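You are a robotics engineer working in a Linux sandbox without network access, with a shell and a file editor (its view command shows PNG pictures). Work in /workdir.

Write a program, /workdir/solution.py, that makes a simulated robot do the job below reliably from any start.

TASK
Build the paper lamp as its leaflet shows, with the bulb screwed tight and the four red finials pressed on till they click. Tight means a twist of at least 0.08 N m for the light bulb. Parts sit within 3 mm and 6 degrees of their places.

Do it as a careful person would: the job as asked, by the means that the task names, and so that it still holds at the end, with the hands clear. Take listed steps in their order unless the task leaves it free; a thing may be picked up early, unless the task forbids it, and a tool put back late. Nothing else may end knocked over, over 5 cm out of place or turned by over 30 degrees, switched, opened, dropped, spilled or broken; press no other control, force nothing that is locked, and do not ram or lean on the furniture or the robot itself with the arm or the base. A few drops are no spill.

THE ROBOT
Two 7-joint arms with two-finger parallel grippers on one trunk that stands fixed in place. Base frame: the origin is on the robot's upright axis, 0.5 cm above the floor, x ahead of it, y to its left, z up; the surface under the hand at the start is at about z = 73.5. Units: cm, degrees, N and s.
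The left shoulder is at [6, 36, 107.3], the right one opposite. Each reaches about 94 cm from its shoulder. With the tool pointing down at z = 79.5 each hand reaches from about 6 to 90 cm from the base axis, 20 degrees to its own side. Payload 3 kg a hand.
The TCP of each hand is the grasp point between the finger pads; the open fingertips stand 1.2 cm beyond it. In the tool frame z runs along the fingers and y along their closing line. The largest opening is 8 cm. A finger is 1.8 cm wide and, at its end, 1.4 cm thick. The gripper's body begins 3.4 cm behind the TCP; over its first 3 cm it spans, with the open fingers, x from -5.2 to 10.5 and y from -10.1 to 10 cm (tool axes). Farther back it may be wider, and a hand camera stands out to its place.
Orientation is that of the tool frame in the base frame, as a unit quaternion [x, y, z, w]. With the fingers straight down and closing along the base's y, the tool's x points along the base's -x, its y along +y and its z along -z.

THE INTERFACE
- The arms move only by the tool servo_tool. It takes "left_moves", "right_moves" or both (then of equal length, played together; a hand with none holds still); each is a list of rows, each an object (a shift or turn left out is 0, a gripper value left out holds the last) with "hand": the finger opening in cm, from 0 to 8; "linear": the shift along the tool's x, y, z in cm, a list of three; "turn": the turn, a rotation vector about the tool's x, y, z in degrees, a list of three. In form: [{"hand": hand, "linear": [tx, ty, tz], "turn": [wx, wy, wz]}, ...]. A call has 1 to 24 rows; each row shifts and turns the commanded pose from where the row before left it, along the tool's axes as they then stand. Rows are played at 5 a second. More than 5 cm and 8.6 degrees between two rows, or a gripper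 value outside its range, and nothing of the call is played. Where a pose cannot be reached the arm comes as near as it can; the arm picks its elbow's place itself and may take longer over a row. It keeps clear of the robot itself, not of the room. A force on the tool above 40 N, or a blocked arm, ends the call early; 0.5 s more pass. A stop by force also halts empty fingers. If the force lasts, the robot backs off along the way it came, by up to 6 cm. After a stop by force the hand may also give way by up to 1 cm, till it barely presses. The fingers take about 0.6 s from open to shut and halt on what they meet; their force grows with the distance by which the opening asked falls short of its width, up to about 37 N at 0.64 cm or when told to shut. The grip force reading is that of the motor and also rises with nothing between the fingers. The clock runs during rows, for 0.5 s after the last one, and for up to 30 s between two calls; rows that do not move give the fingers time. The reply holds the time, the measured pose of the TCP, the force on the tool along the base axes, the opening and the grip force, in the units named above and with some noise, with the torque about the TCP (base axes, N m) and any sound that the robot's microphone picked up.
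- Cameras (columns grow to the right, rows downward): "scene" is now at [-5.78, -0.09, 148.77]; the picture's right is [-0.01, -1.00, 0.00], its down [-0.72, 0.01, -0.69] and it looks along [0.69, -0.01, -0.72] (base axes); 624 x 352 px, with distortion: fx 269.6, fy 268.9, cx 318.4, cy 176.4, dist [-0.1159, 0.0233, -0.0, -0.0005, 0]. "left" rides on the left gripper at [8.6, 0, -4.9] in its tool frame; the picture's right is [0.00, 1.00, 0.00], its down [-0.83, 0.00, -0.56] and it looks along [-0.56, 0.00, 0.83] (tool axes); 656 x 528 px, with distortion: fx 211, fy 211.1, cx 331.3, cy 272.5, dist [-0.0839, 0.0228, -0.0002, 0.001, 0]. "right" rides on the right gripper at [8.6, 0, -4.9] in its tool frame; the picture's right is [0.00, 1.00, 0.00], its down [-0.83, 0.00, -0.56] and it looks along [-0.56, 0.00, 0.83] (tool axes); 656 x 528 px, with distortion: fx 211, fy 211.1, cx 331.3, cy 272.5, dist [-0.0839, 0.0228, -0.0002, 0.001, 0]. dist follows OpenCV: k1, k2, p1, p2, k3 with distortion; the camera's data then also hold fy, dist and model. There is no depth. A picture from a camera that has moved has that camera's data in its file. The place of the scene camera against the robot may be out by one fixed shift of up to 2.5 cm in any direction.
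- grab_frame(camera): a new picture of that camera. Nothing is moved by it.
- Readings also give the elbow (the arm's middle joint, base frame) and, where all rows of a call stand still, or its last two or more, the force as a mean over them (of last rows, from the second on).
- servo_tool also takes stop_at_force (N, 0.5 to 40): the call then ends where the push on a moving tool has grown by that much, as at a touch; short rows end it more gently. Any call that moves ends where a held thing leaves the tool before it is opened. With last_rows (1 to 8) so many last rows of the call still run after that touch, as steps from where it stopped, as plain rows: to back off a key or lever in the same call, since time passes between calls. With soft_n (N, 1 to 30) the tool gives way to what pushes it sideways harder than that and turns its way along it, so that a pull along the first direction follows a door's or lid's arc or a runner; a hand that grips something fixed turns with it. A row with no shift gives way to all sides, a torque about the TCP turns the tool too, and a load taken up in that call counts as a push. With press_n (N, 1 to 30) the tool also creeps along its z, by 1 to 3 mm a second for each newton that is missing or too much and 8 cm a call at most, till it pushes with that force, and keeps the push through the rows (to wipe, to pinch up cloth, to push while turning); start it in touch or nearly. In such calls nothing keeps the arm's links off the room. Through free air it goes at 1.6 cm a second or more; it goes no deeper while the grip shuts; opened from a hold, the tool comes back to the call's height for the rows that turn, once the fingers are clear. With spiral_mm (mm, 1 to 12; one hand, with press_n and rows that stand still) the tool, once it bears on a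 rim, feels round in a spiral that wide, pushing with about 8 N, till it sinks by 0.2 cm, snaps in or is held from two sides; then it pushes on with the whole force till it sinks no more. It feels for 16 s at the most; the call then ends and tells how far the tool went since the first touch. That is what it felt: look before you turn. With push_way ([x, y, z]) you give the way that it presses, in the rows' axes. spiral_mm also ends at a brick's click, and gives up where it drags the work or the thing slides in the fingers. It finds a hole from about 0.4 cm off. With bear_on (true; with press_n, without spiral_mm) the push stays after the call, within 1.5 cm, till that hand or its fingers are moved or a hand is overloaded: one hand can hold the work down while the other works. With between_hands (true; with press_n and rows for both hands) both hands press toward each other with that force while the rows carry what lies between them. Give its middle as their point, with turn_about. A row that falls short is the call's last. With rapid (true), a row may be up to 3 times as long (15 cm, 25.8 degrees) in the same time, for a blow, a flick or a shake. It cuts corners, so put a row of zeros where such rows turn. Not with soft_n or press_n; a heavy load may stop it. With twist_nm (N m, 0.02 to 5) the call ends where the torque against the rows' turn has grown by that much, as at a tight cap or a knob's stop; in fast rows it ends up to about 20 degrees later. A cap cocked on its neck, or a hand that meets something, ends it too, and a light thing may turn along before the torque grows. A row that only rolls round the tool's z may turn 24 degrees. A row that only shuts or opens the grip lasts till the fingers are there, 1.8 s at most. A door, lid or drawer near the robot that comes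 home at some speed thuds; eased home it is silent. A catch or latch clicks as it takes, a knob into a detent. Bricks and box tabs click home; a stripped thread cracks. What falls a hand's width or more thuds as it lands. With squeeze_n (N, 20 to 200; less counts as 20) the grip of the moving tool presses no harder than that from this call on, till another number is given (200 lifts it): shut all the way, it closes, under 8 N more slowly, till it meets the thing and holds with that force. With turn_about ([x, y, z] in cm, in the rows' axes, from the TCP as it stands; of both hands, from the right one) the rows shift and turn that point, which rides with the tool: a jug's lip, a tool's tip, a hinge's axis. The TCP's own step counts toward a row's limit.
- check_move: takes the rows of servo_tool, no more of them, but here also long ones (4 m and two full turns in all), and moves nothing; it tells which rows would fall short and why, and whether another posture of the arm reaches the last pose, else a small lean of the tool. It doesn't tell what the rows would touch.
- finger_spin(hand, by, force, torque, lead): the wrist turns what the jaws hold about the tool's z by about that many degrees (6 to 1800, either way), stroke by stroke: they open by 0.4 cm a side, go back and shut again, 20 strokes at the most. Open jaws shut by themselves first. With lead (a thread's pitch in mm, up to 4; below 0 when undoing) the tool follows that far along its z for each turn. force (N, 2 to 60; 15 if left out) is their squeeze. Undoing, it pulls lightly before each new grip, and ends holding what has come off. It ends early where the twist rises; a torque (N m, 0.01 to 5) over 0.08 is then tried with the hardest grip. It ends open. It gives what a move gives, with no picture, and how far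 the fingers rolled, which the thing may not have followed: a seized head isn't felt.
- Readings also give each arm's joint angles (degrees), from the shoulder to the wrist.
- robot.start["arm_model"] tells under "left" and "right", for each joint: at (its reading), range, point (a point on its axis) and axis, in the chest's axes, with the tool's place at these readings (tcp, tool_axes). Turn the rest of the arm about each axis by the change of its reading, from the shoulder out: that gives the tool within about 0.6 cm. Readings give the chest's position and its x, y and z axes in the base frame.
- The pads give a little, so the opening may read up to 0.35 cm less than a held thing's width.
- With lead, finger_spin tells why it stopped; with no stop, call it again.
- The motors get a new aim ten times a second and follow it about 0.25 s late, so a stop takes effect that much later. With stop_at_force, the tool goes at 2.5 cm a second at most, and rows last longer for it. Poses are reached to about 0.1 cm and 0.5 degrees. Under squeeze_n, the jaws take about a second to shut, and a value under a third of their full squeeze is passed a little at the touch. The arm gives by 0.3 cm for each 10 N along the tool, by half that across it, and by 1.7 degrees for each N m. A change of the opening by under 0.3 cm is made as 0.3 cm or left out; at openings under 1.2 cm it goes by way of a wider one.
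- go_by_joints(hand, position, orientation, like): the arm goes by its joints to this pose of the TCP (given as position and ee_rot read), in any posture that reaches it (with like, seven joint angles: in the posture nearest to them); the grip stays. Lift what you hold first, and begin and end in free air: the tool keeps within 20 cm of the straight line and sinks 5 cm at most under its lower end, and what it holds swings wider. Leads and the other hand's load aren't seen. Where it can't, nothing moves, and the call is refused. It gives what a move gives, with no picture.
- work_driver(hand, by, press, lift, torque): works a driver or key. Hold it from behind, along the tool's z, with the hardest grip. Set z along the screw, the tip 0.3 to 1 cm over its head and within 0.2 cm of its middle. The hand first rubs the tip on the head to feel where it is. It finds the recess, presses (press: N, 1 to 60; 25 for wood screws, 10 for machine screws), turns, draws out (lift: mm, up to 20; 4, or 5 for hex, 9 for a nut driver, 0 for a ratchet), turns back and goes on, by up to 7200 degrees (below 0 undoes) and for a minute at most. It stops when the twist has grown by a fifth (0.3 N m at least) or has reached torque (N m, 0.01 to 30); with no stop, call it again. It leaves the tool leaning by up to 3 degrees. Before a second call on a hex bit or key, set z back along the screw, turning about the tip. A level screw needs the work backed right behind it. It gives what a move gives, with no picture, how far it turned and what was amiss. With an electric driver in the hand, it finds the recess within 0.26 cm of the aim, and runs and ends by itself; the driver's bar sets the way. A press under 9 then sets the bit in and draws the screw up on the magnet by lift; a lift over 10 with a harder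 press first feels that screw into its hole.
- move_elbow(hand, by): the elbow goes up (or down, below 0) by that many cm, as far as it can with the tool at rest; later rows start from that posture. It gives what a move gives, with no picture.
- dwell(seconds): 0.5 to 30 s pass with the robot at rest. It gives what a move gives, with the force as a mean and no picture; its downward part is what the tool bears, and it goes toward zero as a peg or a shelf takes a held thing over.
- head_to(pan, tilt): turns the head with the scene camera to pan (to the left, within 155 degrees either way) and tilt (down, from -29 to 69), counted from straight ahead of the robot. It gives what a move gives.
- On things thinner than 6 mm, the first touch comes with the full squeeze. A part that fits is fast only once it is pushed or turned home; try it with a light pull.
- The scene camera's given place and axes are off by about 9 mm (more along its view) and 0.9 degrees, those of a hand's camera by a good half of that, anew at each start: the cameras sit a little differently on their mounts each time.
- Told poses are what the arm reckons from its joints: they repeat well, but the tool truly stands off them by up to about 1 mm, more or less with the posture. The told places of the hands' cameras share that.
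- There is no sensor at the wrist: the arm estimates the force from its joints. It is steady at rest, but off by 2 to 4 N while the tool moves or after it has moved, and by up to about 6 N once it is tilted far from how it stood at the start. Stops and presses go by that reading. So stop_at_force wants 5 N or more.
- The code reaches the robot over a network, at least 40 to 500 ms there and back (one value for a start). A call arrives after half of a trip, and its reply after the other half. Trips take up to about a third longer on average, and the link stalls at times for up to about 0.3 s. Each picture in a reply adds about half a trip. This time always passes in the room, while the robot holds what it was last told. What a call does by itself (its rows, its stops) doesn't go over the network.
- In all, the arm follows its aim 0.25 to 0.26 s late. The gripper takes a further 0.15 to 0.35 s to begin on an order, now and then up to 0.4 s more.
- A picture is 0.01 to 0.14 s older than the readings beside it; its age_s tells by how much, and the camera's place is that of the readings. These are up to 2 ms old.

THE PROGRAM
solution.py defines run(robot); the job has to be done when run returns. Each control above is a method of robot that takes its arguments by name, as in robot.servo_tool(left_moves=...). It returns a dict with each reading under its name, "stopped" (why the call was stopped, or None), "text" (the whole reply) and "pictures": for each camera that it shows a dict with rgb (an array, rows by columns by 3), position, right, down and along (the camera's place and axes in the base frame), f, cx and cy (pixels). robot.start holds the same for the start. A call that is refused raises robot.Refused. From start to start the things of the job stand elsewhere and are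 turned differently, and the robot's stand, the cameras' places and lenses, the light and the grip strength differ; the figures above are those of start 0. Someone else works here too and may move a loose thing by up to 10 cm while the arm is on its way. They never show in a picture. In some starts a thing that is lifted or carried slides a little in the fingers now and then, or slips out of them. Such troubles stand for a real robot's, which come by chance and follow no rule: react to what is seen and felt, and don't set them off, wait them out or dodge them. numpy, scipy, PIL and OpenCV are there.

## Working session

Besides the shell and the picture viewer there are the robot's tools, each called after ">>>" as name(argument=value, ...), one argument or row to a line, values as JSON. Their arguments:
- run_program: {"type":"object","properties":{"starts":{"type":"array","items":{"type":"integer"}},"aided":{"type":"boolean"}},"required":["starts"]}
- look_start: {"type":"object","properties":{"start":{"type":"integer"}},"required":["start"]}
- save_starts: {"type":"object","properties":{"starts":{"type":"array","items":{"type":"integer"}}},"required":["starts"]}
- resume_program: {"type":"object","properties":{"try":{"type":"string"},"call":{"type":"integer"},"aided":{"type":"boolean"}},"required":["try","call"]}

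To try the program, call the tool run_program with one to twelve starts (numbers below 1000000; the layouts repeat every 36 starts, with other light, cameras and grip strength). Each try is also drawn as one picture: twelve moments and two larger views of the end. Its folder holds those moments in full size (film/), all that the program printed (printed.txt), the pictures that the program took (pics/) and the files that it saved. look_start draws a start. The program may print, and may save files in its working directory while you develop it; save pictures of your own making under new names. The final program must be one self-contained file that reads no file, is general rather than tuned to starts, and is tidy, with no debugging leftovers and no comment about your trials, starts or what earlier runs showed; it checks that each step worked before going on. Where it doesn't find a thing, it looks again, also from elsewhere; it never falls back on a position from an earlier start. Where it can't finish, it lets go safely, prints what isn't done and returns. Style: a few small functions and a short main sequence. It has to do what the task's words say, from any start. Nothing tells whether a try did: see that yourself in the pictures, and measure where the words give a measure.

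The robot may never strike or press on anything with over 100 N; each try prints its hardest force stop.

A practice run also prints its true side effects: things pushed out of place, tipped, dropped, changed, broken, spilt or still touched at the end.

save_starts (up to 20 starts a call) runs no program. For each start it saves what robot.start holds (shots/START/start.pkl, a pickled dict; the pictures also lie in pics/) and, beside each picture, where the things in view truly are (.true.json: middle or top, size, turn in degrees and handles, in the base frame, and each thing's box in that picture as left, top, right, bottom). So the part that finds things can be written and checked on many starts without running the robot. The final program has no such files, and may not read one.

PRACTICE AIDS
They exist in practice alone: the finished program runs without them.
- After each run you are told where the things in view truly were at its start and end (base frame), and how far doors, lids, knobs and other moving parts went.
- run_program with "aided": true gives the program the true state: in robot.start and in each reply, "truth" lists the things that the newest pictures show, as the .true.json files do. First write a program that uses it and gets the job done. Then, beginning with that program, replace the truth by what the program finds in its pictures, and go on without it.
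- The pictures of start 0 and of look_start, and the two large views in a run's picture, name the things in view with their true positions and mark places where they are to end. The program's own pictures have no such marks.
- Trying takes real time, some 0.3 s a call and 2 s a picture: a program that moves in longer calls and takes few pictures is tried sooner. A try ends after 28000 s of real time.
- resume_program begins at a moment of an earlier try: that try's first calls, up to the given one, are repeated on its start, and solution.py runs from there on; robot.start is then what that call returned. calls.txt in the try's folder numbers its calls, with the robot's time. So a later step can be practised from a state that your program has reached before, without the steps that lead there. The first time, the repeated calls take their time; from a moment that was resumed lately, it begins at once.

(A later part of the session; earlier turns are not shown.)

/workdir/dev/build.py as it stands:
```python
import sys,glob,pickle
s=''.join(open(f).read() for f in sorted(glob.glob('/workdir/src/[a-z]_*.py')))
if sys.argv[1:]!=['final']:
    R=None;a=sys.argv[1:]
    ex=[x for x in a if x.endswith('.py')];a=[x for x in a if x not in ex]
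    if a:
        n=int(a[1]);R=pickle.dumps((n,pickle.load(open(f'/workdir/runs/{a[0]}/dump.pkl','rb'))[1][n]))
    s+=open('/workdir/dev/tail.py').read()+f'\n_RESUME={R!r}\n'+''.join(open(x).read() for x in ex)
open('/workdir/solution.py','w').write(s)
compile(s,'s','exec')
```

```bash
cd /workdir && cat src/c_plan* src/e_find*
```

```text
# ---------------------------------------------------------------- planning

CLEAR, HEADROOM = 1.6, 0.8    # room kept beside and under a travelling hand
PLAY = 0.9                    # how much wider than a part the fingers open
READY = pose(z=-2.8)          # where the fingers come from, and go back to
AWKWARD = 3                   # the extra effort that it is worth moving a part to avoid
OVERLAP = 20                  # how far a hand may go into the other's half of the board


class Relief:
    """The heights of all things but one, to tell where a hand has room."""
    CELL, CORNER, SIZE = 0.2, np.array([0, -90]), np.array([650, 900])

    def __init__(self, world, without=None):
        self.heights = np.full(self.SIZE, world.board.T[2, 3] + TABLE, np.float32)
        self.widened = {}
        boxes = [apply(thing.T, corners_of(box))
                 for thing in world.things if thing is not without for box in thing.shape.boxes]
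        for corners in sorted(boxes, key=lambda c: c[:, 2].max()):
            hull = cv2.convexHull(np.stack(self.cells(corners)[::-1], 1))
            cv2.fillConvexPoly(self.heights, hull, corners[:, 2].max())

    def cells(self, points):
        return tuple(np.clip((points[..., i] - self.CORNER[i]) / self.CELL + 0.5, 0, self.SIZE[i] - 1)
                     .astype(np.int32) for i in (0, 1))

    def depth(self, points, margin):
        """How far a set of points has to rise to clear everything within margin of it."""
        size = 2 * round(margin / self.CELL) + 1
        if size not in self.widened:
            disc = cv2.getStructuringElement(cv2.MORPH_ELLIPSE, (size, size))
            self.widened[size] = cv2.dilate(self.heights, disc)
        return (self.widened[size][self.cells(points)] - points[..., 2]).max(-1)

    def rise(self, arm, T, tips, margin):
        """The same for tool poses T: for the tips (fingers and load), the hand and the forearm."""
        forearm, elbow = arm.forearm(T)
        return np.max([self.depth(apply(T, tips), margin), self.depth(apply(T, HAND_POINTS), 0.2 + 1.1 * margin),
                       self.depth(forearm, 1.2 + 1.5 * margin) + 0.6, self.depth(elbow, CLEAR)], 0)

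    def above(self, arm, T, tips, least=0, margin=CLEAR):
        """The tool poses straight over T from which it is safe to travel."""
        return raised(T, np.maximum(self.rise(arm, T, tips, margin) + HEADROOM + 0.05, least))


def courses(ends):
    """The straight way between two postures, then ever longer ones; each leg has four postures to a row."""
    paths = [ends]
    for size in np.linspace(2, 30, 400):
        vias = ends + RANDOM.random((2, 1)) ** 3 * (ends[::-1] - ends)
        vias[:, :3] += size * RANDOM.uniform([-1, -0.6, -0.2], [0.2, 0.6, 1], (2, 3))
        vias[:, 3:6] = unit(vias[:, 3:6] - size / 5 * RANDOM.random((2, 1)) ** 3 * UP)
        paths.append(np.array([ends[0], *vias, ends[1]]))
    rows = lambda path: abs(np.diff(path, axis=0) / [4, 4, 4, 0.14, 0.14, 0.14, 8]).max(1)
    for path in sorted(paths, key=lambda path: rows(path).sum() + len(path)):
        yield [np.linspace(a, b, 4 * int(n) + 5) for a, b, n in zip(path, path[1:], rows(path))]


def route(world, arm, goal):
    """Tool poses from here to straight over the goal, round whatever is in the way."""
    relief, tips = Relief(world, arm.load), arm.tips()
    for margin in (CLEAR, 1.5 * CLEAR, 3 * CLEAR):
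        for way in courses(arm.posture(relief.above(arm, np.array([arm.T, goal]), tips, margin=margin))):
            legs = [arm.tool(leg) for leg in way]
            if all((arm.strain(leg[1:]) < 1).all() and (relief.rise(arm, leg, tips, CLEAR) < -HEADROOM).all()
                   for leg in legs):
                return [legs[0][0]] + [T for leg in legs for T in leg[4::4]]
    raise Trouble(f"the {arm.name} hand has no clear way")


def follow(arm, poses):
    if arm.move(*poses)["stopped"] or not np.allclose(arm.T, poses[-1], atol=[0.06] * 3 + [1.2]):
        raise Trouble(f"the {arm.name} hand was stopped on its way")


def easy_pose(world, arm, T):
    """A pose like T that the arm reaches with ease, clear of the trunk and of all things."""
    postures = np.tile(arm.posture(T), (500, 1))
    postures[:, :2] += np.linspace(0, 40, 500)[:, None] * unit(RANDOM.normal(size=(500, 2)))
    postures[:, 6] = postures[:, 6].clip(-185, 95)
    poses = Relief(world, arm.load).above(arm, arm.tool(postures), arm.tips())
    easy = (arm.strain(poses) < 0.8) & (apply(poses, [[0, 0, -20]])[:, 0, 0] > 32)
    easy &= arm.side * world.on_board(poses)[:, 1] > -OVERLAP
    if not easy.any():
        raise Trouble(f"the {arm.name} hand has no room there")
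    return poses[easy.argmax()]


def straighten(arm):
    """Sets the elbow upright, as the plans have it, where it has drifted aside."""
    position, axis = arm.aim[:3, 3], arm.aim[:3, 2]
    wrist, elbow, inward, _, _ = arm.limb(position, axis)
    if norm(elbow - arm.reading[arm.name + "_elbow"]) > 1.2:
        level, hinge = unit(np.cross(UP, wrist - arm.shoulder)), np.cross(axis, inward)
        swing, twist = arm.side * np.degrees(np.arctan2(
            [level[0], np.cross(level, hinge) @ unit(elbow - wrist)], [level[1], level @ hinge]))
        _, lift, _, fold, _, bend, _ = arm.reading[arm.name + "_joint angles"]
        arm.call("go_by_joints", hand=arm.name, position=position.tolist(),
                 orientation=Rotation.from_matrix(arm.aim[:3, :3]).as_quat().tolist(),
                 like=[swing, lift, 0, fold, twist, bend, arm.posture(arm.aim)[6]])


def go(world, arm, goal):
    poses = route(world, arm, goal)
    for stretch in np.array_split(poses, len(poses) // 8 + 1):
        follow(arm, stretch)
        straighten(arm)


def park(world, arm):
    """Takes a hand to its end of the board."""
    go(world, arm, easy_pose(world, arm, world.board.T @ pose(-2, 42 * arm.side, 32, 90 * arm.side) @ DOWN))
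    arm.parked = True


def travel(world, arm, goal):
    """Takes the hand to the clear place over the goal, with the other hand out of its way."""
    for other in world.arms:
        if other is not arm and not other.parked:
            park(world, other)
    arm.parked = False
    go(world, arm, goal)


def overlook(world, arm, T):
    travel(world, arm, easy_pose(world, arm, T @ DOWN))
    return arm.look()


def awkwardness(world, part, places, grasps, openings):
    """How awkward it is to come at the part, by arm, place and grasp; infinite where it cannot be."""
    relief, body, shut = Relief(world, part), part.shape.cloud(1.5), fingers(0.01).cloud(1)
    opened = shut + np.sign(shut) * [0, 0.5, 0] * np.resize(openings, (len(grasps), 1, 1))
    costs = np.full((2, len(places), len(grasps)), np.inf)
    for (a, arm), (p, place) in product(enumerate(world.arms), enumerate(places)):
        T = place.T @ grasps
        level = (abs(T[:, 2, 1]) < 0.45) | (part.name == "panel")    # a leaning panel needs slanting jaws
        some = np.flatnonzero((T[:, 2, 2] < -0.45) & level & (arm.strain(T) < 1)
                              & (arm.side * world.on_board(place.T)[1] > -OVERLAP))
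        some = some[relief.rise(arm, T[some], opened[some], 0) < -0.1]
        T, ready, tips = T[some], T[some] @ READY, opened[some]
        lift = relief.depth(apply(place.T, body), CLEAR) + HEADROOM
        strain = arm.strain(np.array([relief.above(arm, T, tips, lift), relief.above(arm, ready, tips)])).max(0)
        cost = 6 * (1 + T[:, 2, 2]) + 4 * abs(T[:, 2, 1]) + 2 * strain.clip(0) ** 4
        cost += sum(1.5 * (relief.rise(arm, T, tips, margin) > -0.1) for margin in (0.2, 0.4, 0.8))
        costs[a, p, some] = np.where((relief.rise(arm, ready, tips, 0) < 0) & (strain < 0.96), cost, np.inf)
    return costs + RANDOM.uniform(0, world.mishaps / 3, len(grasps))    # after a mishap, others get a chance


def efforts(world, part, places, grasps):
    """The same for holding it: best near its end that goes in, and not end to end."""
    costs = awkwardness(world, part, places, grasps, part.width(grasps) + PLAY)
    return costs + 0.3 * abs(grasps[:, :3, 3]).sum(1) + 8 * grasps[:, 2, 1] ** 2


def easiest(world, part, holds):
    """The hand and the hold that come at a standing part with the most ease."""
    holds = np.array(holds)
    costs = efforts(world, part, [part], holds)[:, 0]
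    costs += [abs(arm.posture(part.T @ holds)[:, 6] + 45) / 200 + arm.parked for arm in world.arms]
    if np.isinf(costs.min()):
        raise Trouble(f"no hand can get over the {part.name}")
    a, h = np.unravel_index(costs.argmin(), costs.shape)
    return world.arms[a], holds[h]


def usable_grasps(part):
    """The grasps that keep the part off the gripper's body, after the one that it is held in."""
    grasps = np.array(GRASPS[part.name])
    inside = apply(inv(grasps), part.shape.cloud(0.8))
    hits = np.any([((inside > low) & (inside < high)).all(2).any(1) for low, high in HAND.boxes], 0)
    return np.array([inv(part.local)] * part.held + list(grasps[~hits]))


def vacant(world, place, part):
    return all(norm(thing.middle - place.middle) > 1.8 for thing in world.named(part.name) if thing is not part)


def seats(world, part):
    """The free seats for a part, the farthest first; each is a list of equivalent places."""
    places = [[Thing(part.name, T, world.plinth) for T in seat] for seat in part.kind.seats]
    return sorted((seat for seat in places if vacant(world, seat[0], part)), key=lambda seat: -seat[0].T[0, 3])


def holders(world, part):
    """The free holes and slots that hold a post or a panel upright, whichever way round."""
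    if part.name not in RACKS:
        return []
    poses = [(T, world.board) for T in RACKS[part.name]] + [(seat[0], world.plinth) for seat in part.kind.seats]
    turns = QUARTERS if part.name == "post" else QUARTERS[::2]
    places = [Thing(part.name, T @ turn, base) for (T, base), turn in product(poses, turns)]
    return [place for place in places if vacant(world, place, part)]


def open_places(world, part, room, count):
    """Some places on the board where the part can lie with room all round."""
    relief, poses = Relief(world, part), []
    for yaw, turn in product(ROUND, QUARTERS):
        T = np.tile(pose(yaw=yaw) @ part.kind.lying @ turn, (1000, 1, 1))
        T[:, :2, 3] += RANDOM.uniform([-14, -35], [14, 35], (1000, 2))
        under = apply(T, part.shape.cloud(2)) * [1, 1, 0]
        free = relief.depth(apply(world.board.T, under), room) < 0.1
        poses += list(T[free & (abs(under) <= [16.5, 38, 0]).all((1, 2))])
    return [Thing(part.name, T, world.board) for T in RANDOM.permutation(poses)[:count]]


def rests(world, part):
    """Places where the part can be put down, to be taken up in another way or by the other hand."""
    return holders(world, part) + (open_places(world, part, 2, 70) if part.name != "panel" else [])


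Step = namedtuple("Step", "arm part grasp place")


def first_step(world, part, goals, stops):
    """The first step of the easiest way to one of the goals, direct or by the stops, if there is any."""
    places, grasps = [part] + stops + goals, usable_grasps(part)
    first = grasps[:1] if part.held else grasps[efforts(world, part, [part], grasps).min((0, 1)) < np.inf]
    if not len(first):
        return None
    grasps = grasps if stops else first
    costs = efforts(world, part, places, grasps)
    if part.held:
        costs[:, 0] = np.inf
        costs[world.arms.index(part.base), 0, 0] = 0
    hops = np.array([(costs[:, [i]] + costs).min((0, 2)) for i in range(1 + len(stops))]) + 8
    hops += [5 * (not place.upright) for place in places]
    togo = np.array([0 if place in goals else np.inf for place in places])
    for _ in range(2):
        togo[1:len(hops)] = (hops[1:] + togo).min(1)
    p = np.argmin(hops[0] + togo)
    a, g = np.unravel_index(np.argmin(costs[:, 0] + costs[:, p]), costs[:, 0].shape)
    return Step(world.arms[a], part, grasps[g], places[p]) if p else None


def seating_step(world, parts):
    """The next step in filling the farthest free seat. A part that is seated only moves to a farther one."""
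    parts = sorted(parts, key=lambda part: (part.seated, norm((part.middle - world.plinth.middle)[:2])))
    for rank, relay, part in product(range(4), (False, True), parts):
        for seat in seats(world, part)[rank:rank + 1]:
            if not part.seated or (seat[0].T[0, 3] > part.T[0, 3] + 0.01 and not relay):
                if step := first_step(world, part, seat, rests(world, part) if relay else []):
                    return step


def rescue_step(world):
    """Moves a finial that the finished lamp would shut in, as soon as a hand can get at it."""
    later = copy(world)
    later.things = [thing for thing in world.things if not thing.kind or thing.name == "finial"]
    later.things += [Thing(name, seat[0], world.plinth) for name in KINDS for seat in KINDS[name].seats]
    for part in world.named("finial"):
        effort = lambda when, places: efforts(when, part, places, np.array(GRASPS["finial"])).min((0, 2))
        if not part.seated and effort(later, [part]) > effort(world, [part]) + AWKWARD:
            places = open_places(world, part, 3, 50)
            places = [place for place, cost in zip(places, effort(later, places)) if cost < AWKWARD / 2]
            if step := first_step(world, part, places, []):
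                return step


def clearing_step(world, part):
    """Moves away the loose post or finial that is most in the way to a part."""
    distance = lambda thing: norm(apply(thing.T, thing.shape.cloud(2)) - part.middle, axis=1).min()
    for other in sorted(world.named("post") + world.named("finial"), key=distance):
        near, far = (20, 6) if other.name == "post" else (part.kind.middle + 6, 20)
        if other is not part and other.upright and not other.seated and distance(other) < near:
            places = [place for place in open_places(world, other, 1.2, 2000) if distance(place) > far]
            if step := first_step(world, other, places, []):
                return step


def stroke_step(world, part, strokes, end):
    """The easiest of some strokes of the shut fingers, if any can be made; each is a row of tool poses."""
    strokes = inv(part.T) @ strokes
    costs = awkwardness(world, part, [part], np.concatenate(strokes), 0).reshape(2, len(strokes), -1).max(2)
    a, s = np.unravel_index(costs.argmin(), costs.shape)
    return Step(world.arms[a], part, strokes[s], end) if costs.min() < np.inf else None


def pushing_step(world, part, hopeful):
    """A straight, free push that takes a lying part to where a hand can get it or, if hopeful, anywhere."""
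    relief, body = Relief(world, part), part.shape.cloud(1)
    body = apply(part.T, body - (body - part.kind.middle * UP).clip(-0.4, 0.4))
    shifts = [shift for length in range(2, 25, 2) for shift in np.c_[circle(length, count=48), [0] * 48]
              if relief.depth(body + np.linspace(0, shift, length)[:, None], 0).max() < 0
              and world.on_board(pose(*part.middle + shift))[0] > -15.5]
    ends = [Thing(part.name, pose(*shift) @ part.T) for shift in shifts]
    costs = efforts(world, part, ends, usable_grasps(part)).min((0, 2))
    costs = np.minimum(costs + [norm(shift) / 3 for shift in shifts], RANDOM.uniform(50, 60, len(shifts)))
    for i in np.argsort(costs)[:None if hopeful else sum(costs < 50)]:
        ahead = pose(*part.middle, np.degrees(np.arctan2(shifts[i][1], shifts[i][0])))
        x, y, z = min(apply(inv(ahead), body), key=lambda p: p[0] + abs(p[1]) + p[2])
        tips = [ahead @ pose(x + abs(y) + d, 0, z - 0.08) for d in np.linspace(-3, norm(shifts[i]) - 1.5, 9)]
        strokes = [tips @ touch for touch in touches(ROUND[::2], range(-45, 46, 15))]
        if step := stroke_step(world, part, strokes, ends[i]):
            return step
# ---------------------------------------------------------------- finding

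SEEN, FOUND = 0.33, 0.52    # the least match of a thing that is where expected, and of one that was lost

# How far x, y, z, yaw, pitch and roll may be off: at first sight, when seen before, and in the hand.
ROUGH = dict(plinth=(1, 1, 0.3, 4, 0, 0), frame=(1, 1, 0.1, 4, 0, 0), bulb=(0.6, 0.6, 0.4, 12, 6, 0),
             finial=(0.4, 0.4, 0.2, 0, 0, 0), post=(0.15, 0.15, 0.05, 2, 0, 0),
             panel=(0.3, 0.1, 0.05, 1, 0, 2), board=(1, 1, 0.8, 1.5, 0, 0))
CLOSE = dict(ROUGH, plinth=(0.3, 0.3, 0.02, 2, 0, 0), frame=(0.3, 0.3, 0.02, 2, 0, 0),
             bulb=(0.3, 0.3, 0.03, 6, 1, 0), finial=(0.3, 0.3, 0.02, 0, 0, 0),
             board=(0.2, 0.2, 0.02, 0.3, 0, 0))
HELD = dict(bulb=(0.015, 0.03, 0.015, 0.3, 0.5, 0.3), post=(0.1, 0.05, 0.3, 0.3, 2, 0.5),
            panel=(0.05, 0.03, 0.3, 0.3, 2, 0.5), frame=(0.3, 0.1, 0.2, 1.5, 3, 2),
            finial=(0.015, 0.03, 0.015, 0, 0.3, 0.3))
SLID = dict(dict.fromkeys(HELD, (0.4, 0.05, 0.6, 1, 4, 1)), bulb=(0.2, 0.03, 0.05, 0, 0, 0),
            finial=(0.2, 0.03, 0.05, 0, 0, 0))
FALLEN = dict(dict.fromkeys(HELD, (0.4, 0.4, 0.3, 6, 6, 6)), finial=(0.4, 0.4, 0.3, 12, 0, 0))
MOUNT = (0.4, 0.4, 0.6, 0.5, 0.5, 0.5)    # the same for a camera on its hand


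def locate(world, thing, views):
    """Tells how well the views show the thing: where it was, in a holder, or on the work surface."""
    guesses = [thing.T] + sightings(world, thing, views, ROUND if thing.name != "finial" else [0])
    if thing is world.plinth:
        guesses += [T @ pose(yaw=a) for T in guesses[1:2] for a in range(-30, 60, 15)]
    guesses += [place.T for place in holders(world, thing)]
    return best_match(world, thing, guesses, views, ROUGH[thing.name])


def locate_fallen(world, part, views):
    """The same for a part that may also have fallen anyhow."""
    plain, T = locate(world, part, views), part.T
    found, turns = tumbles(world, part, views[-4:]), product((0, 30, 60), (0, 180))
    if part.name == "finial":    # too small to lean on anything: it stands, or lies on its side
        found, turns = [pose(*T[:3, 3]) for T in found[:4]], [(0, 0), *product(ROUND[::2], [90])]
    guesses = [T @ pose(0, 0, 0, *turn) @ pose(z=-part.kind.middle) for T, turn in product(found, turns)]
    fallen = best_match(world, part, [T] + guesses, views, FALLEN[part.name])
    if fallen < plain + 0.05:
        part.put(T)
    if part.name in ("panel", "frame") and part.T[2, 2] < 0:    # these are alike either way up
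        part.put(part.T @ pose(z=2 * part.kind.middle, pitch=180))
    if part.name == "post":
        face_grooves(world, part, views)
    return max(plain, fallen)


def search(world, thing):
    """Looks for a thing from all sides of ever more places, beginning where it was last."""
    last, views, start = thing.T, [], world.on_board(pose(*thing.middle))[:2]
    for x, y in sorted([start, *product((-8, 12), (-36, 0, 36))], key=lambda spot: norm(spot - start)):
        arm = max(world.arms, key=lambda arm: arm.side * y - 10 * arm.parked)
        for yaw in (-90, 0, 90, 180):
            views.append(overlook(world, arm, world.board.T @ pose(x, y, 18, yaw * arm.side)))
        thing.put(last)
        if (locate_fallen if thing.kind else locate)(world, thing, views) > FOUND - 0.005 * len(views):
            thing.lost = False
            return
    thing.put(last)
    world.mishaps += 3
    raise Trouble(f"a {thing.name} is nowhere to be seen")


def find_board(world):
    """Looks down with both hands till the board shows, and makes their cameras agree on it."""
    for x in (50, 62, 42):
        views = []
        for arm in world.arms:
            follow(arm, [raised(arm.T, 112 - arm.T[2, 3]), pose(x, 20 * arm.side, 112) @ DOWN])
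            views.append(arm.look())
        for T in sightings(world, world.board, views, range(-40, 41, 2))[:1]:
            world.board.put(T)
            fit(world, world.board, views, ROUGH["board"])
            if min(fit(world, world.board, [view], (0,) * 6, MOUNT) for view in views) > SEEN:
                return views
    raise Trouble("the work board is nowhere to be seen")


def calibrate(world, arm):
    """Looks at the plinth from all sides, which shows how the camera sits on the hand."""
    for _ in range(3):
        (x, y, z), s = world.plinth.T[:3, 3], arm.side
        tour = [world.board.T @ pose(2, 25 * s, 27), pose(x - 6, y + 14 * s, z + 22, roll=-30 * s),
                pose(x - 4, y + 3 * s, z + 23, 90 * s), pose(x - 14, y + 2 * s, z + 19, pitch=-20),
                pose(x - 2, y + 5 * s, z + 24, -90 * s), pose(x - 8, y + 3 * s, z + 22, 180, 25),
                world.board.T @ pose(12, 30 * s, 26, 180)]
        views = [overlook(world, arm, T) for T in tour]
        if any(fit(world, world.plinth, views, (0.5, 0.5, 0.5, 1, 0, 0), MOUNT) > FOUND for _ in range(4)):
            return views
        arm.mount = arm.told_mount
        locate(world, world.plinth, views)
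    raise Trouble("the plinth is nowhere to be seen")


def face_grooves(world, post, views):
    """Turns a post's pose so that its grooves lie where the views show dark stripes and notches."""
    marks = [(1.2, z) for z in range(4, 16, 2)] + [(0.88, 16.4), (0.98, 16.4)]
    marks = np.array([[(x, y, z) for x, z in marks] for y in (0, -0.8, 0.8)])
    darkness = np.zeros(4)
    for (face, turn), view in product(enumerate(QUARTERS), views):
        x, y, z = sight = ((inv(post.T @ turn) @ view.T)[:3, 3] - marks[0]).T
        points = apply(post.T @ turn, marks)
        seen = view.sees(points[0], world.things) & np.where(marks[0, :, 2] < 16, x > 1.2 * abs(y), z > 4)
        light = np.log(view.colours(points) + 3).mean(2)
        darkness[face] += (light[1:].min(0) - light[0] - 0.2).clip(-0.2, 0.3) @ (seen / norm(sight, axis=0) ** 3)
    post.put(post.T @ QUARTERS[np.argmax(darkness + np.roll(darkness, -1))], post.base)
    post.unsure = not post.upright    # a lying post shows too few of its faces


def survey(world):
    """Finds the board, the plinth, the leaflet and all parts that are not hidden behind others."""
    board, views = world.board, find_board(world)
    leaflet = Thing("leaflet", pose())
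    guesses = [board.T @ pose(21, y, TABLE, pitch=-63) for y in range(-10, 11, 5)]
    best_match(world, leaflet, guesses, views, (2, 2.5, 0, 6, 0, 0))
    world.things.append(leaflet)
    locate(world, world.plinth, views)
    world.things.append(world.plinth)
    views = [view for arm in reversed(world.arms) for view in calibrate(world, arm)]
    fit(world, board, views, (0.5, 0.5, 0.5, 1, 0, 0))
    fit(world, leaflet, views, (0.7, 0.7, 0.5, 1, 0, 0))
    for part in world.named("post") + world.named("panel"):
        fit(world, part, views, ROUGH[part.name])
        if part.name == "post":
            face_grooves(world, part, views)
    for name in ["frame", "bulb"] + 4 * ["finial"]:
        part = Thing(name, board.T)
        if locate(world, part, views) > SEEN:
            world.things.append(part)
```

```bash
cd /workdir && cat src/f_handle* src/d_see*
```

```text
# ---------------------------------------------------------------- handling

def refit(world, thing, views, spread, focus=None):
    """Corrects a thing's pose, unless the views show that it is not there; tells which."""
    before = thing.local
    there = fit(world, thing, views, spread, focus=focus, hidden=0.7) > SEEN
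    if not there:
        thing.local = before
    return there


def confirm(world, thing, views):
    """Measures a thing anew. If it is gone or has moved much, the step has to be planned again."""
    before = thing.middle
    thing.lost = not refit(world, thing, views, CLOSE[thing.name])
    if thing.lost or norm(thing.middle - before) > 0.8:
        raise Trouble(f"the {thing.name} is not where it was")


def sits_fast(world, arm, views):
    """Measures what a hand holds, which is alike in all its views; tells if it has not slid."""
    views = [copy(view) for view in views]
    for view in views:
        view.tool = arm.T
    part = arm.load
    usual, T = fit(world, part, views, HELD[part.name], hidden=0.7), part.T
    swings = range(-48, 49, 8) if len(part.shape.edges) else [0]    # a round part does not show its turn
    slid = [arm.T @ pose(z=z, pitch=angle) @ part.local for z, angle in product((0, 1), swings)]
    if usual < 0.55 and best_match(world, part, slid, views, SLID[part.name]) > max(usual + 0.15, SEEN):
        return False
    part.put(T, arm)
    return True


def reach(world, arm, part, grasp, opening):
    """Brings the fingers to a part, looking at it on the way."""
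    arm.grip(opening)
    travel(world, arm, part.T @ grasp @ READY)
    confirm(world, part, [arm.look()])
    follow(arm, [part.T @ grasp @ READY])
    confirm(world, part, [arm.look()])
    T = part.T @ grasp
    if arm.move(T @ READY, T, step=0.4, stop_at_force=7)["stopped"]:
        withdraw(world, arm)
        raise Trouble(f"the fingers met something by the {part.name}")


def withdraw(world, arm):
    follow(arm, [arm.aim @ READY, Relief(world).above(arm, arm.aim @ READY, arm.tips())])


def seize(world, arm, part, grasp):
    arm.grip(0, part.kind.squeeze)
    miss = inv(arm.T) @ part.T @ grasp    # the jaws centre the part, but only across themselves
    part.put(arm.T @ pose(miss[0, 3], 0, miss[2, 3], pitch=turn_of(miss)[1]) @ inv(grasp), arm)
    arm.load, arm.opening, part.done = part, float(part.width(grasp)), False
    arm.check_load()
    follow(arm, [Relief(world, part).above(arm, arm.aim, arm.tips(), 2)])


def take_aim(world, arm, place, depth, views):
    """Measures the held part and the way into its place, from both sides and from straight above."""
    relief, T = Relief(world, arm.load), raised(place.T @ inv(arm.load.local), depth + 3)
    for side in (3, -3, 0):
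        spot = relief.above(arm, T @ pose(y=side), arm.tips())
        if not side or arm.strain(spot) < 0.96:
            go(world, arm, spot)
            views.append(arm.look())
    sits_fast(world, arm, views)
    confirm(world, place.base, views)
    refit(world, place.base, views, (0.1, 0.1, 0.05, 0.3, 0, 0), focus=raised(place.T, depth)[:3, 3])


def feels_in(arm):
    """Feels round for the hole under a short part; if that does not sink in, it may have turned in the hand."""
    reply = arm.play([arm.aim] * 3, press_n=8, spiral_mm=4, push_way=(-arm.aim[2, :3]).tolist())
    return "it sank" in str(reply["stopped"])


def insert(world, arm, place):
    """Lowers the held part into its place, each time a little aside if it meets a rim; tells if it is in."""
    part = arm.load
    depth = part.kind.depth if place.seated else 1.6
    gap = lambda: part.T[2, 3] - place.T[2, 3]
    views = [arm.look()]
    sits_fast(world, arm, views)
    travel(world, arm, place.T @ inv(part.local))
    for attempt in range(12):
        take_aim(world, arm, place, depth, [] if attempt else views)
        aside = pose(yaw=137.5 * attempt)[:3, 0] * 0.11 * attempt ** 0.5
        T = pose(*aside) @ place.T @ inv(part.local)
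        follow(arm, [raised(T, depth + 2), raised(T, depth + 0.6)])
        for height, step, force in (depth - 0.5, 0.1, 5), (0.3, 0.4, 8), (-0.3, 0.1, 6):
            if arm.move(raised(T, height), step=step, stop_at_force=force)["stopped"] or gap() > height + 0.3:
                break
        if part.name == "bulb" and place.seated and 0.38 < gap() < 1.1 and not feels_in(arm):
            break
        if gap() < min(0.65, 0.62 * depth) and sits_fast(world, arm, [arm.look()]):
            return True
        follow(arm, [raised(T, depth + 1)])
    return False


def release(world, arm, place):
    part, arm.load = arm.load, None
    arm.grip(arm.width + PLAY)
    part.put(place.T)
    withdraw(world, arm)
    part.lost = not refit(world, part, [arm.look()], CLOSE[part.name]) or part.unsure


def put_down(world, arm):
    """Frees a hand: puts its part in a safe place, or else sets it down where it is."""
    part = arm.load
    step = first_step(world, part, [place for place in rests(world, part) if not place.seated], [])
    if step and insert(world, arm, step.place):
        return release(world, arm, step.place)
    arm.move(raised(arm.aim, -30), step=0.4, stop_at_force=6)
    release(world, arm, part)


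def transfer(world, step):
    arm, part, grasp, place = step
    world.sounds.clear()
    if not part.held:
        reach(world, arm, part, grasp, part.width(grasp) + PLAY)
        seize(world, arm, part, grasp)
    if not insert(world, arm, place):
        put_down(world, arm)
        raise Trouble(f"the {part.name} does not go in")
    release(world, arm, place)


def push(world, step):
    """Moves a lying part by a stroke of the shut fingers."""
    arm, part, stroke, place = step
    reach(world, arm, part, stroke[0], 0)
    arm.move(*part.T @ stroke[1:], step=0.5, stop_at_force=9)
    part.put(place.T)
    withdraw(world, arm)


def screw_tight(world, bulb):
    """Takes the bulb from straight above and turns it till it resists."""
    arm, hold = easiest(world, bulb, grasps([pose(z=4.75)], ROUND, [0]))
    reach(world, arm, bulb, hold, bulb.kind.width + PLAY)
    for _ in range(5):
        if stop := arm.call("finger_spin", hand=arm.name, by=720, force=15, torque=0.13, lead=2.8)["stopped"]:
            break
    arm.grip(bulb.kind.width + PLAY)
    withdraw(world, arm)
    if "torque" not in str(stop):
        raise Trouble("the bulb does not get tight")
    bulb.local = pose(z=3.7)
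    world.plinth.lost = not refit(world, world.plinth, [arm.look()], CLOSE["plinth"])


def press_home(world, finial):
    """Presses a finial down with the shut fingers, ever harder and then a little aslant, till it clicks."""
    arm, hold = easiest(world, finial, grasps([pose(z=1.4)], ROUND, (-15, 0, 15), [3.1]))
    reach(world, arm, finial, hold, 0)
    start = arm.aim
    for force, slant in (15, 0), (25, 0), (34, 0), (25, 0.6), (25, 0.6):
        arm.move(pose(*RANDOM.choice(circle(slant)), -4.5) @ start, step=0.19, stop_at_force=force)
        follow(arm, [start])
        if world.sounds & {"snap", "click"}:
            settle(world, finial)
            finial.local = raised(finial.local, -0.2)
            return withdraw(world, arm)
    finial.lost = True
    raise Trouble("a finial does not click")


# ---------------------------------------------------------------- the job

FASTEN = dict(bulb=screw_tight, finial=press_home)


def settle(world, part):
    """Tells whether a part stands in a seat; if so, it rides on the plinth from now on."""
    for place in sum(seats(world, part), []):
        miss = inv(place.T) @ part.T
        if not part.held and norm(miss[:3, 3]) < 0.8 and norm(turn_of(miss) / [8, 8, 20]) < 1:
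            part.put(place.T, world.plinth)
    return part.seated


def work_free(world, part):
    """Takes one step toward getting hold of a part that no hand can take as it lies."""
    stroke = part.name != "bulb" and pushing_step(world, part, hopeful=False)    # a bulb would roll on
    if not stroke and (step := clearing_step(world, part)):
        return transfer(world, step)
    if stroke := stroke or pushing_step(world, part, hopeful=True):
        push(world, stroke)
    part.lost = True
    raise Trouble(f"a {part.name} lies where no hand can take it")


def advance(world, parts):
    """Takes one step toward having these parts built in."""
    for thing in world.things:
        if thing.lost:
            search(world, thing)
    for part in parts:
        if settle(world, part):
            if part.name in FASTEN:
                FASTEN[part.name](world, part)
            part.done, world.mishaps = True, 0
            return
    for arm in world.arms:
        if arm.load:
            step = arm.load in parts and seating_step(world, [arm.load])
            return transfer(world, step) if step else put_down(world, arm)
    movable = [part for part in world.named(parts[0].name) if part in parts or part.name in RACKS]
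    step = (rescue_step(world) or seating_step(world, [part for part in parts if not part.upright])
            or seating_step(world, [part for part in movable if part.upright]))
    return transfer(world, step) if step else work_free(world, parts[0])


def install(world, name):
    """Builds in all parts of a kind; after a mishap it looks and plans anew."""
    while len(world.named(name)) < len(KINDS[name].seats):
        world.things.append(Thing(name, world.board.T, lost=True))
    for _ in range(50):
        parts = [part for part in world.named(name) if not part.done]
        if not parts:
            return
        try:
            advance(world, parts)
        except Trouble as trouble:
            world.mishaps += 1
            if world.mishaps > 10:
                raise
            print(f"Trying again: {trouble}.")
    raise Trouble(f"a {name} takes too many steps")


def clear_hands(world):
    for arm in world.arms:
        try:
            if arm.load:
                put_down(world, arm)
            park(world, arm)
        except Trouble as trouble:
            print(f"The {arm.name} hand is not clear: {trouble}.")


def run(robot):
    world, to_do = World(robot), list(KINDS)
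    try:
        survey(world)
        for name in KINDS:
            install(world, name)
            to_do.remove(name)
        print("The lamp is built.")
    except Trouble as trouble:
        print(f"Stopping: {trouble}. Not done: {', '.join(to_do)}.")
    clear_hands(world)
# ---------------------------------------------------------------- seeing

class View:
    def __init__(self, arm, picture):
        self.arm, self.tool, self.picture = arm, arm.T, picture
        self.own_boxes = HAND.boxes + [box + [[-0.3], [0.3]] for box in fingers(arm.width).boxes]
        self.rgb = cv2.GaussianBlur(np.float32(picture["rgb"]), (0, 0), 0.7)
        slope = (cv2.Sobel(self.rgb, -1, 1, 0) + 1j * cv2.Sobel(self.rgb, -1, 0, 1)) / 8
        doubled = (slope ** 2).sum(2)
        doubled /= np.sqrt(abs(doubled) + 1e-6)
        self.edges = np.dstack([doubled.real, doubled.imag]) / (2 + 1.5 * np.percentile(abs(doubled), 25))

    @property
    def T(self):
        return self.tool @ self.arm.mount

    def pixels(self, points):
        x, y, z = np.moveaxis(apply(inv(self.T), points), -1, 0)
        x, y = (x / z.clip(0.1)).clip(-3, 3), (y / z.clip(0.1)).clip(-3, 3)
        k1, k2, p1, p2, _ = self.picture["dist"]
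        r = x * x + y * y
        bend = 1 + k1 * r + k2 * r * r + 2 * p1 * y + 2 * p2 * x
        return np.stack([self.picture["f"] * (x * bend + p2 * r) + self.picture["cx"],
                         self.picture["fy"] * (y * bend + p1 * r) + self.picture["cy"]], -1)

    def sees(self, points, things):
        """Which points are in the picture and hidden by none of the things, nor by the hand."""
        pixels = self.pixels(points)
        seen = ((pixels > 4) & (pixels < np.array(self.rgb.shape[1::-1]) - 5)).all(1)
        for T, boxes in [(self.tool, self.own_boxes)] + [(t.T, t.shape.boxes) for t in things]:
            eye = apply(inv(T), self.T[None, :3, 3]).T
            rays = apply(inv(T), points[seen]).T.copy() - eye + 1e-9
            clear, reach, skin = True, 1 / rays, 0.4 / norm(rays, axis=0)
            for low, high in boxes:
                a, b = (low[:, None] + 0.03 - eye) * reach, (high[:, None] - 0.03 - eye) * reach
                enter, leave = np.minimum(a, b).max(0), np.maximum(a, b).min(0)
                clear = clear & ((enter > leave) | (leave < 0) | (np.minimum(leave, enter + skin) > 1))
            seen[seen] = clear
        return seen

    def contours(self, group, things):
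        """Points of the group at which the picture should show an edge, its normals, and weights.

        Edges that run close beside others blur into them and count for little.
        """
        found = []
        for thing in group:
            skin = thing.shape.skin
            sight = unit(skin[:, :3] - apply(inv(thing.T), self.T[None, :3, 3]))
            rim = abs(dot(sight, skin[:, 3:])) < 0.05
            lines = np.r_[thing.shape.edges,
                          np.c_[skin[rim, :3], np.cross(sight[rim], skin[rim, 3:]), np.ones(rim.sum())]]
            found.append(np.c_[apply(thing.T, lines[:, :3]), lines[:, 3:6] @ thing.T[:3, :3].T, lines[:, 6]])
        lines = np.concatenate(found)
        points, ways, weights = np.split(lines[self.sees(lines[:, :3], things)], [3, 6], 1)
        pixels = self.pixels(points)
        normals = unit(self.pixels(points + 0.01 * ways) - pixels)[:, ::-1] * [1, -1]
        pairs = i, j = KDTree(pixels).query_pairs(4.5, output_type="ndarray").T
        beside = norm(np.cross(points[i] - points[j], ways[i]), axis=1) > 0.3
        weights[pairs[:, beside & (abs(dot(normals[i], normals[j])) > 0.85)]] *= 0.1
        some = np.unique(pixels // 3 @ [1, 1000], return_index=True)[1]
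        return points[some], normals[some], weights[some]

    def profiles(self, points, normals):
        """How strong an edge runs across each normal, at each of the OFFSETS from its point."""
        places = np.float32(self.pixels(points)[:, None] + OFFSETS[:, None] * normals[:, None])
        edges = cv2.remap(self.edges, places, None, cv2.INTER_CUBIC) if len(points) else places
        return dot(edges, np.c_[normals ** 2 @ [1, -1], 2 * normals.prod(1)][:, None]).clip(0)

    def colours(self, points):
        return cv2.remap(self.rgb, np.float32(self.pixels(points)), None, cv2.INTER_LINEAR)


def coloured(name, rgb):
    """Which of these colours such a thing may have."""
    red, green, blue = np.moveaxis(np.log(rgb + 3), -1, 0)
    return COLOURS[name](red - green, blue - green) if name in COLOURS else blue - red < 0.08


COLOURS = dict(board=lambda red, blue: blue - red > 0.1,
               bulb=lambda red, blue: (abs(red) < 0.13) & (blue > -0.22) & (blue - red < 0.13),
               finial=lambda red, blue: red > 0.62,
               leaflet=lambda red, blue: red < 0.62)
OFFSETS = np.arange(-24, 24.1, 0.5)    # pixels


def peaks(profiles):
    """The edges in the profiles: how sure each is (0 to 1), and its exact offset."""
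    before, after = np.roll(profiles, 1, 1), np.roll(profiles, -1, 1)
    sure = profiles ** 4 / (profiles ** 4 + 1) * ((profiles >= before) & (profiles > after))
    sure[:, [0, -1]] = 0
    before, after = np.roll(profiles, 2, 1), np.roll(profiles, -2, 1)
    return sure, OFFSETS + (0.5 * (after - before) / (2 * profiles - before - after).clip(1e-3)).clip(-1, 1)


def coarse_change(slopes, sure):
    """Tries random changes, ever closer round the best, for the one that meets the most edges."""
    some = RANDOM.permutation(len(slopes))[:600]
    slopes, sure, best = slopes[some], sure[some], np.zeros((1, slopes.shape[1]))
    for scale in (1.2, 0.5, 0.25, 0.12, 0.06):
        tries = np.r_[best, RANDOM.choice(best, 1500) + RANDOM.normal(0, scale, (1500, slopes.shape[1]))]
        width = 1.5 + 0.4 * scale * np.median(norm(slopes, axis=1))
        near = np.max([np.roll(sure, k, 1) * np.exp(-(k / width) ** 2) for k in range(-12, 13)], 0)
        index = (2 * (tries @ slopes.T - OFFSETS[0]) + 0.5).clip(0, len(OFFSETS) - 1).astype(int)
        score = near[np.arange(len(near)), index].mean(1) - 0.004 * dot(tries, tries)
        best = tries[np.argsort(-score)[:12]]
    return best[0]


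def fine_change(slopes, sure, offsets, expected, so_far):
    """Least squares on the edges nearest to those expected, and how many points lie on an edge."""
    rows = np.arange(len(slopes))
    for window in (2, 2, 1.5, 1.2, 1, 1):
        weights = sure / (1 + ((offsets - expected[:, None]) / window) ** 2) ** 2
        nearest = weights.argmax(1)
        weighted = slopes.T * weights[rows, nearest]
        change = np.linalg.solve(weighted @ slopes + np.eye(len(so_far)),
                                 weighted @ offsets[rows, nearest] - so_far)
        expected = slopes @ change
    return change, weights[rows, nearest].sum()


def fit(world, thing, views, spread, mount_spread=(0,) * 6, focus=None, hidden=0):
    """Moves a thing, with what rides on it, onto the edges in the views; tells how well they agree.

    The spread says how far x, y, z, yaw, pitch and roll may be off. With a mount spread, the place
    of the views' camera on its hand is corrected as well. Edges near a focus count the most.
    The less there is to be seen of the thing, the nearer the result comes to `hidden`.
    """
    group = [thing] + [t for t in world.things if t.base is thing]
    spreads, so_far, arm = np.r_[spread, mount_spread], np.zeros(12), views[0].arm
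    about = lambda frame, change: frame @ pose(*change) @ inv(frame)
    pivot = thing.pivot()
    hiding = [t for t in world.things if t is not thing] + [thing] * bool(len(thing.shape.edges))
    for turn in range(3):
        seen = []
        for view in views:
            points, normals, weights = view.contours(group, hiding)
            nudges = np.array([about(view.T, -d[6:]) @ about(pivot, d[:6]) for d in np.diag(spreads) / 100])
            slopes = 100 * dot(view.pixels(apply(nudges, points)) - view.pixels(points), normals).T
            if focus is not None:
                weights = weights * 5 / (1 + norm(points - focus, axis=1, keepdims=True) ** 2 / 25) ** 2
            if len(points) > 5:
                sure, offsets = peaks(view.profiles(points, normals))
                seen.append((slopes, sure * weights, offsets, weights))
        if not seen:
            return hidden
        together = [np.concatenate(column) for column in zip(*seen)]
        expected = [0 * slopes[:, 0] if turn else slopes @ coarse_change(slopes, sure / weights.mean())
                    for slopes, sure, _, weights in (seen if any(mount_spread) else [together])]
        change, hits = fine_change(*together[:3], np.concatenate(expected), so_far)
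        so_far += change
        thing.put(about(pivot, change[:6] * spread) @ thing.T, thing.base)
        arm.mount = arm.mount @ pose(*change[6:] * mount_spread)
    return (hits + 8 * hidden) / (together[3].sum() + 8)


def match(world, thing, views, spread):
    """Fits a thing, and tells from 0 to 1 how well both its edges and its colour agree."""
    agreement = fit(world, thing, views, spread)
    core, others = apply(thing.T, thing.shape.core), [t for t in world.things if t is not thing]
    right = np.concatenate([coloured(thing.name, view.colours(core[None]))[0, view.sees(core, others)]
                            for view in views])
    return agreement * (right.sum() + 0.25) / (len(right) + 0.5)


def best_match(world, thing, guesses, views, spread):
    """Fits from each guess and keeps the best result that is not in another thing's place."""
    results = [(0, thing.T)]
    for T in guesses:
        thing.put(T, thing.base)
        results.append((match(world, thing, views, spread) * vacant(world, thing, thing), thing.T))
    score, T = max(results, key=lambda result: result[0])
    thing.put(T, thing.base)
    return score


def sightings(world, thing, views, yaws):
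    """Poses on the work surface at which the views show the thing's colour and outline, best first."""
    cell, lying = 0.4, thing.kind.lying if thing.kind else pose()
    boxes = [apply(lying, corners_of(box)) for box in thing.shape.boxes]
    grid = np.dstack(np.mgrid[-40:40:cell, -64:64:cell])
    points = apply(world.board.T, np.dstack([grid, np.full(grid.shape[:2], np.mean(boxes, (0, 1))[2])]))
    region = np.ones(grid.shape[:2], bool)
    if thing is not world.board:
        region = (abs(grid - [4, 0]) < [23, 52]).all(2)
        region &= Relief(world, thing).depth(points[:, :, None], 0.2) < 0
    votes, counts = np.zeros((2, *region.shape), np.float32)
    others = [t for t in world.things if t not in (thing, world.board) and t.base is not thing]
    for view in views:
        seen = region.copy()
        seen[region] = view.sees(points[region], others)
        votes += seen * (2.0 * coloured(thing.name, view.colours(points)) - 1)
        counts += seen
    if thing.name not in COLOURS:    # wood is as brown as the table round the board
        votes *= (abs(grid) < [17, 38]).all(2)
    scores = np.array([cv2.filter2D(votes / (counts + 0.5), -1, footprint(boxes, yaw, cell),
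                                    borderType=cv2.BORDER_CONSTANT) for yaw in yaws])
    best, turn, found = scores.max(0), scores.argmax(0), []
    while best.max() > 0.4 * scores.max() > 0 and len(found) < 6:
        at = np.unravel_index(best.argmax(), best.shape)
        z = 0 if thing is world.board or (abs(grid[at]) < (17.3, 38.3)).all() else TABLE
        found.append(world.board.T @ pose(*grid[at], z, yaws[turn[at]]) @ lying)
        best[norm(grid - grid[at], axis=2) < np.abs(boxes).max()] = 0
    return found


def novelties(world, part, view):
    """Maps of what the other things do not explain: the part's colour, and edges of eight directions."""
    others = [thing for thing in world.things if thing is not part]
    known, patterned = np.zeros((2, *view.rgb.shape[:2]), np.uint8)
    known[tuple(np.int32(view.pixels(view.contours(others, others)[0])).T[::-1])] = 1
    for thing in others:
        if thing.name in ("panel", "leaflet", part.name):
            outline = cv2.convexHull(np.int32(view.pixels(apply(thing.T, thing.shape.cloud(4)))))
            cv2.fillConvexPoly(patterned, outline, 1)
    edges = (norm(view.edges, axis=2) > 1.5) & (cv2.dilate(known, np.ones((7, 7))) + patterned == 0)
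    distances = [cv2.distanceTransform(np.uint8(~edges | (unit(view.edges) @ way < 0.85)), cv2.DIST_L2, 3)
                 for way in circle(1, count=8)]
    return cv2.blur(np.where(patterned, 0.3, coloured(part.name, view.rgb)), (9, 9)), np.dstack(distances)


def likeness(view, maps, T, marks, core, blur):
    """How well a shape's marks (point, direction) and its core, at poses T, meet a view's novelties."""
    at = lambda pixels: tuple(np.int32(pixels[..., 1 - i]).clip(0, view.rgb.shape[i] - 1) for i in (0, 1))
    pixels = view.pixels(apply(T, marks[:, :3]))
    ways = (view.pixels(apply(T, marks[:, :3] + 0.1 * marks[:, 3:6])) - pixels) @ [1j, -1]
    distances = maps[1][*at(pixels), np.int32(np.angle(ways ** 2) * 4 / np.pi + 8.5) % 8]
    return maps[0][at(view.pixels(apply(T, core)))].mean(-1), (1 / (1 + (distances / blur) ** 2)).mean(-1)


def tumbles(world, part, views):
    """Poses of a fallen part, resting on whatever is there: random tries, ever closer round the best."""
    shape, middle, relief = part.shape, part.kind.middle * UP, Relief(world, part)
    marks = RANDOM.choice(shape.edges if len(shape.edges) else shape.skin, 30)[:, :6] - [*middle, 0, 0, 0]
    maps, best = [novelties(world, part, view) for view in views], np.tile(pose(*part.middle), (200, 1, 1))
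    for size in (10, 6, 3, 2, 1.5, 1, 0.6, 0.3):
        T = np.tile(best[np.arange(200) % 130], (120, 1, 1, 1))
        turns = Rotation.from_rotvec(RANDOM.normal(0, size / 6, (119 * 200, 3))).as_matrix()
        T[1:, :, :3, :3] @= turns.reshape(119, 200, 3, 3)
        T[1:, :, :2, 3] += RANDOM.normal(0, size, (119, 200, 2))
        T = raised(T, relief.depth(apply(T, marks[:, :3]), 0))
        colour, outline = np.mean([likeness(view, found, T, marks, shape.core - middle, 2 + 4 * min(size, 3))
                                   for view, found in zip(views, maps)], 0)
        score = colour * outline ** bool(len(shape.edges))
        best = T[score.argmax(0), range(200)][np.argsort(-score.max(0))]
    ends = apply(best, [[0, 0, 2], [0, 0, -2]]).reshape(200, 6)
    return [T for i, T in enumerate(best) if (norm(ends[:i] - ends[i], axis=1) > 1.5).all()][:10]


def footprint(boxes, yaw, cell):
    """A filter for the top view of the boxes: it adds up to 1 within them, and to -0.5 round them."""
    corners = apply(pose(yaw=yaw), boxes)[..., 1::-1] / cell
    half = int(abs(corners).max()) + 6
    inside = np.zeros((2 * half + 1,) * 2, np.float32)
    for box in corners:
        cv2.fillConvexPoly(inside, cv2.convexHull(np.int32(box + half + 0.5)), 1)
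    around = cv2.dilate(inside, np.ones((9, 9))) - cv2.dilate(inside, np.ones((3, 3)))
    return inside / inside.sum() - 0.5 * around / around.sum()
```

```bash
cd /workdir && cat dev/pt.sh; (SMOKE=1 timeout 550 sh dev/pt.sh "[2]" "[3]" 2>&1 | tail -8 | cut -c1-250); python3 dev/build.py final && diff solution.py dev/final_048.py; python3 -m pyflakes solution.py 2>&1 | head; grep -n "open(\|pickle\|truth\|import " solution.py
```

```text
# pt.sh LIST1 LIST2 [kinds]
export OMP_NUM_THREADS=1 OPENBLAS_NUM_THREADS=1
cd /workdir/dev; python3 plantest.py "$1" $3 > p1.txt 2>&1 & python3 plantest.py "$2" $3 > p2.txt 2>&1; wait; cat p1.txt p2.txt | sed 's/array//g; s/ |/|/g' | cut -c1-260
2|bu l37/40|po l0 l10 l0 l0|pa r10 r0 r0 r0|fr l0|fi l0 r10 r0 r25|| ey41 j25 d0.5 n43 lim7:4 79s
3|bu r6s20* r46/30|po l10 l0 l0 l0|pa l10 r20 r10 l0 r10|fr l0|fi l10 r35 r5|| ey40 j24 d0.5 n79 90s
561,562c561
<         level = (abs(T[:, 2, 1]) < 0.45) | (part.name == "panel")    # a leaning panel needs slanting jaws
<         some = np.flatnonzero((T[:, 2, 2] < -0.45) & level & (arm.strain(T) < 1)
---
>         some = np.flatnonzero((T[:, 2, 2] < -0.45) & (abs(T[:, 2, 1]) < 0.45) & (arm.strain(T) < 1)
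python3.13: No module named pyflakes
6:import re
7:from collections import namedtuple
8:from copy import copy
9:from functools import cache
10:from itertools import product
12:import cv2
13:import numpy as np
14:from numpy.linalg import inv, norm
15:from scipy.spatial import KDTree
16:from scipy.spatial.transform import Rotation
```

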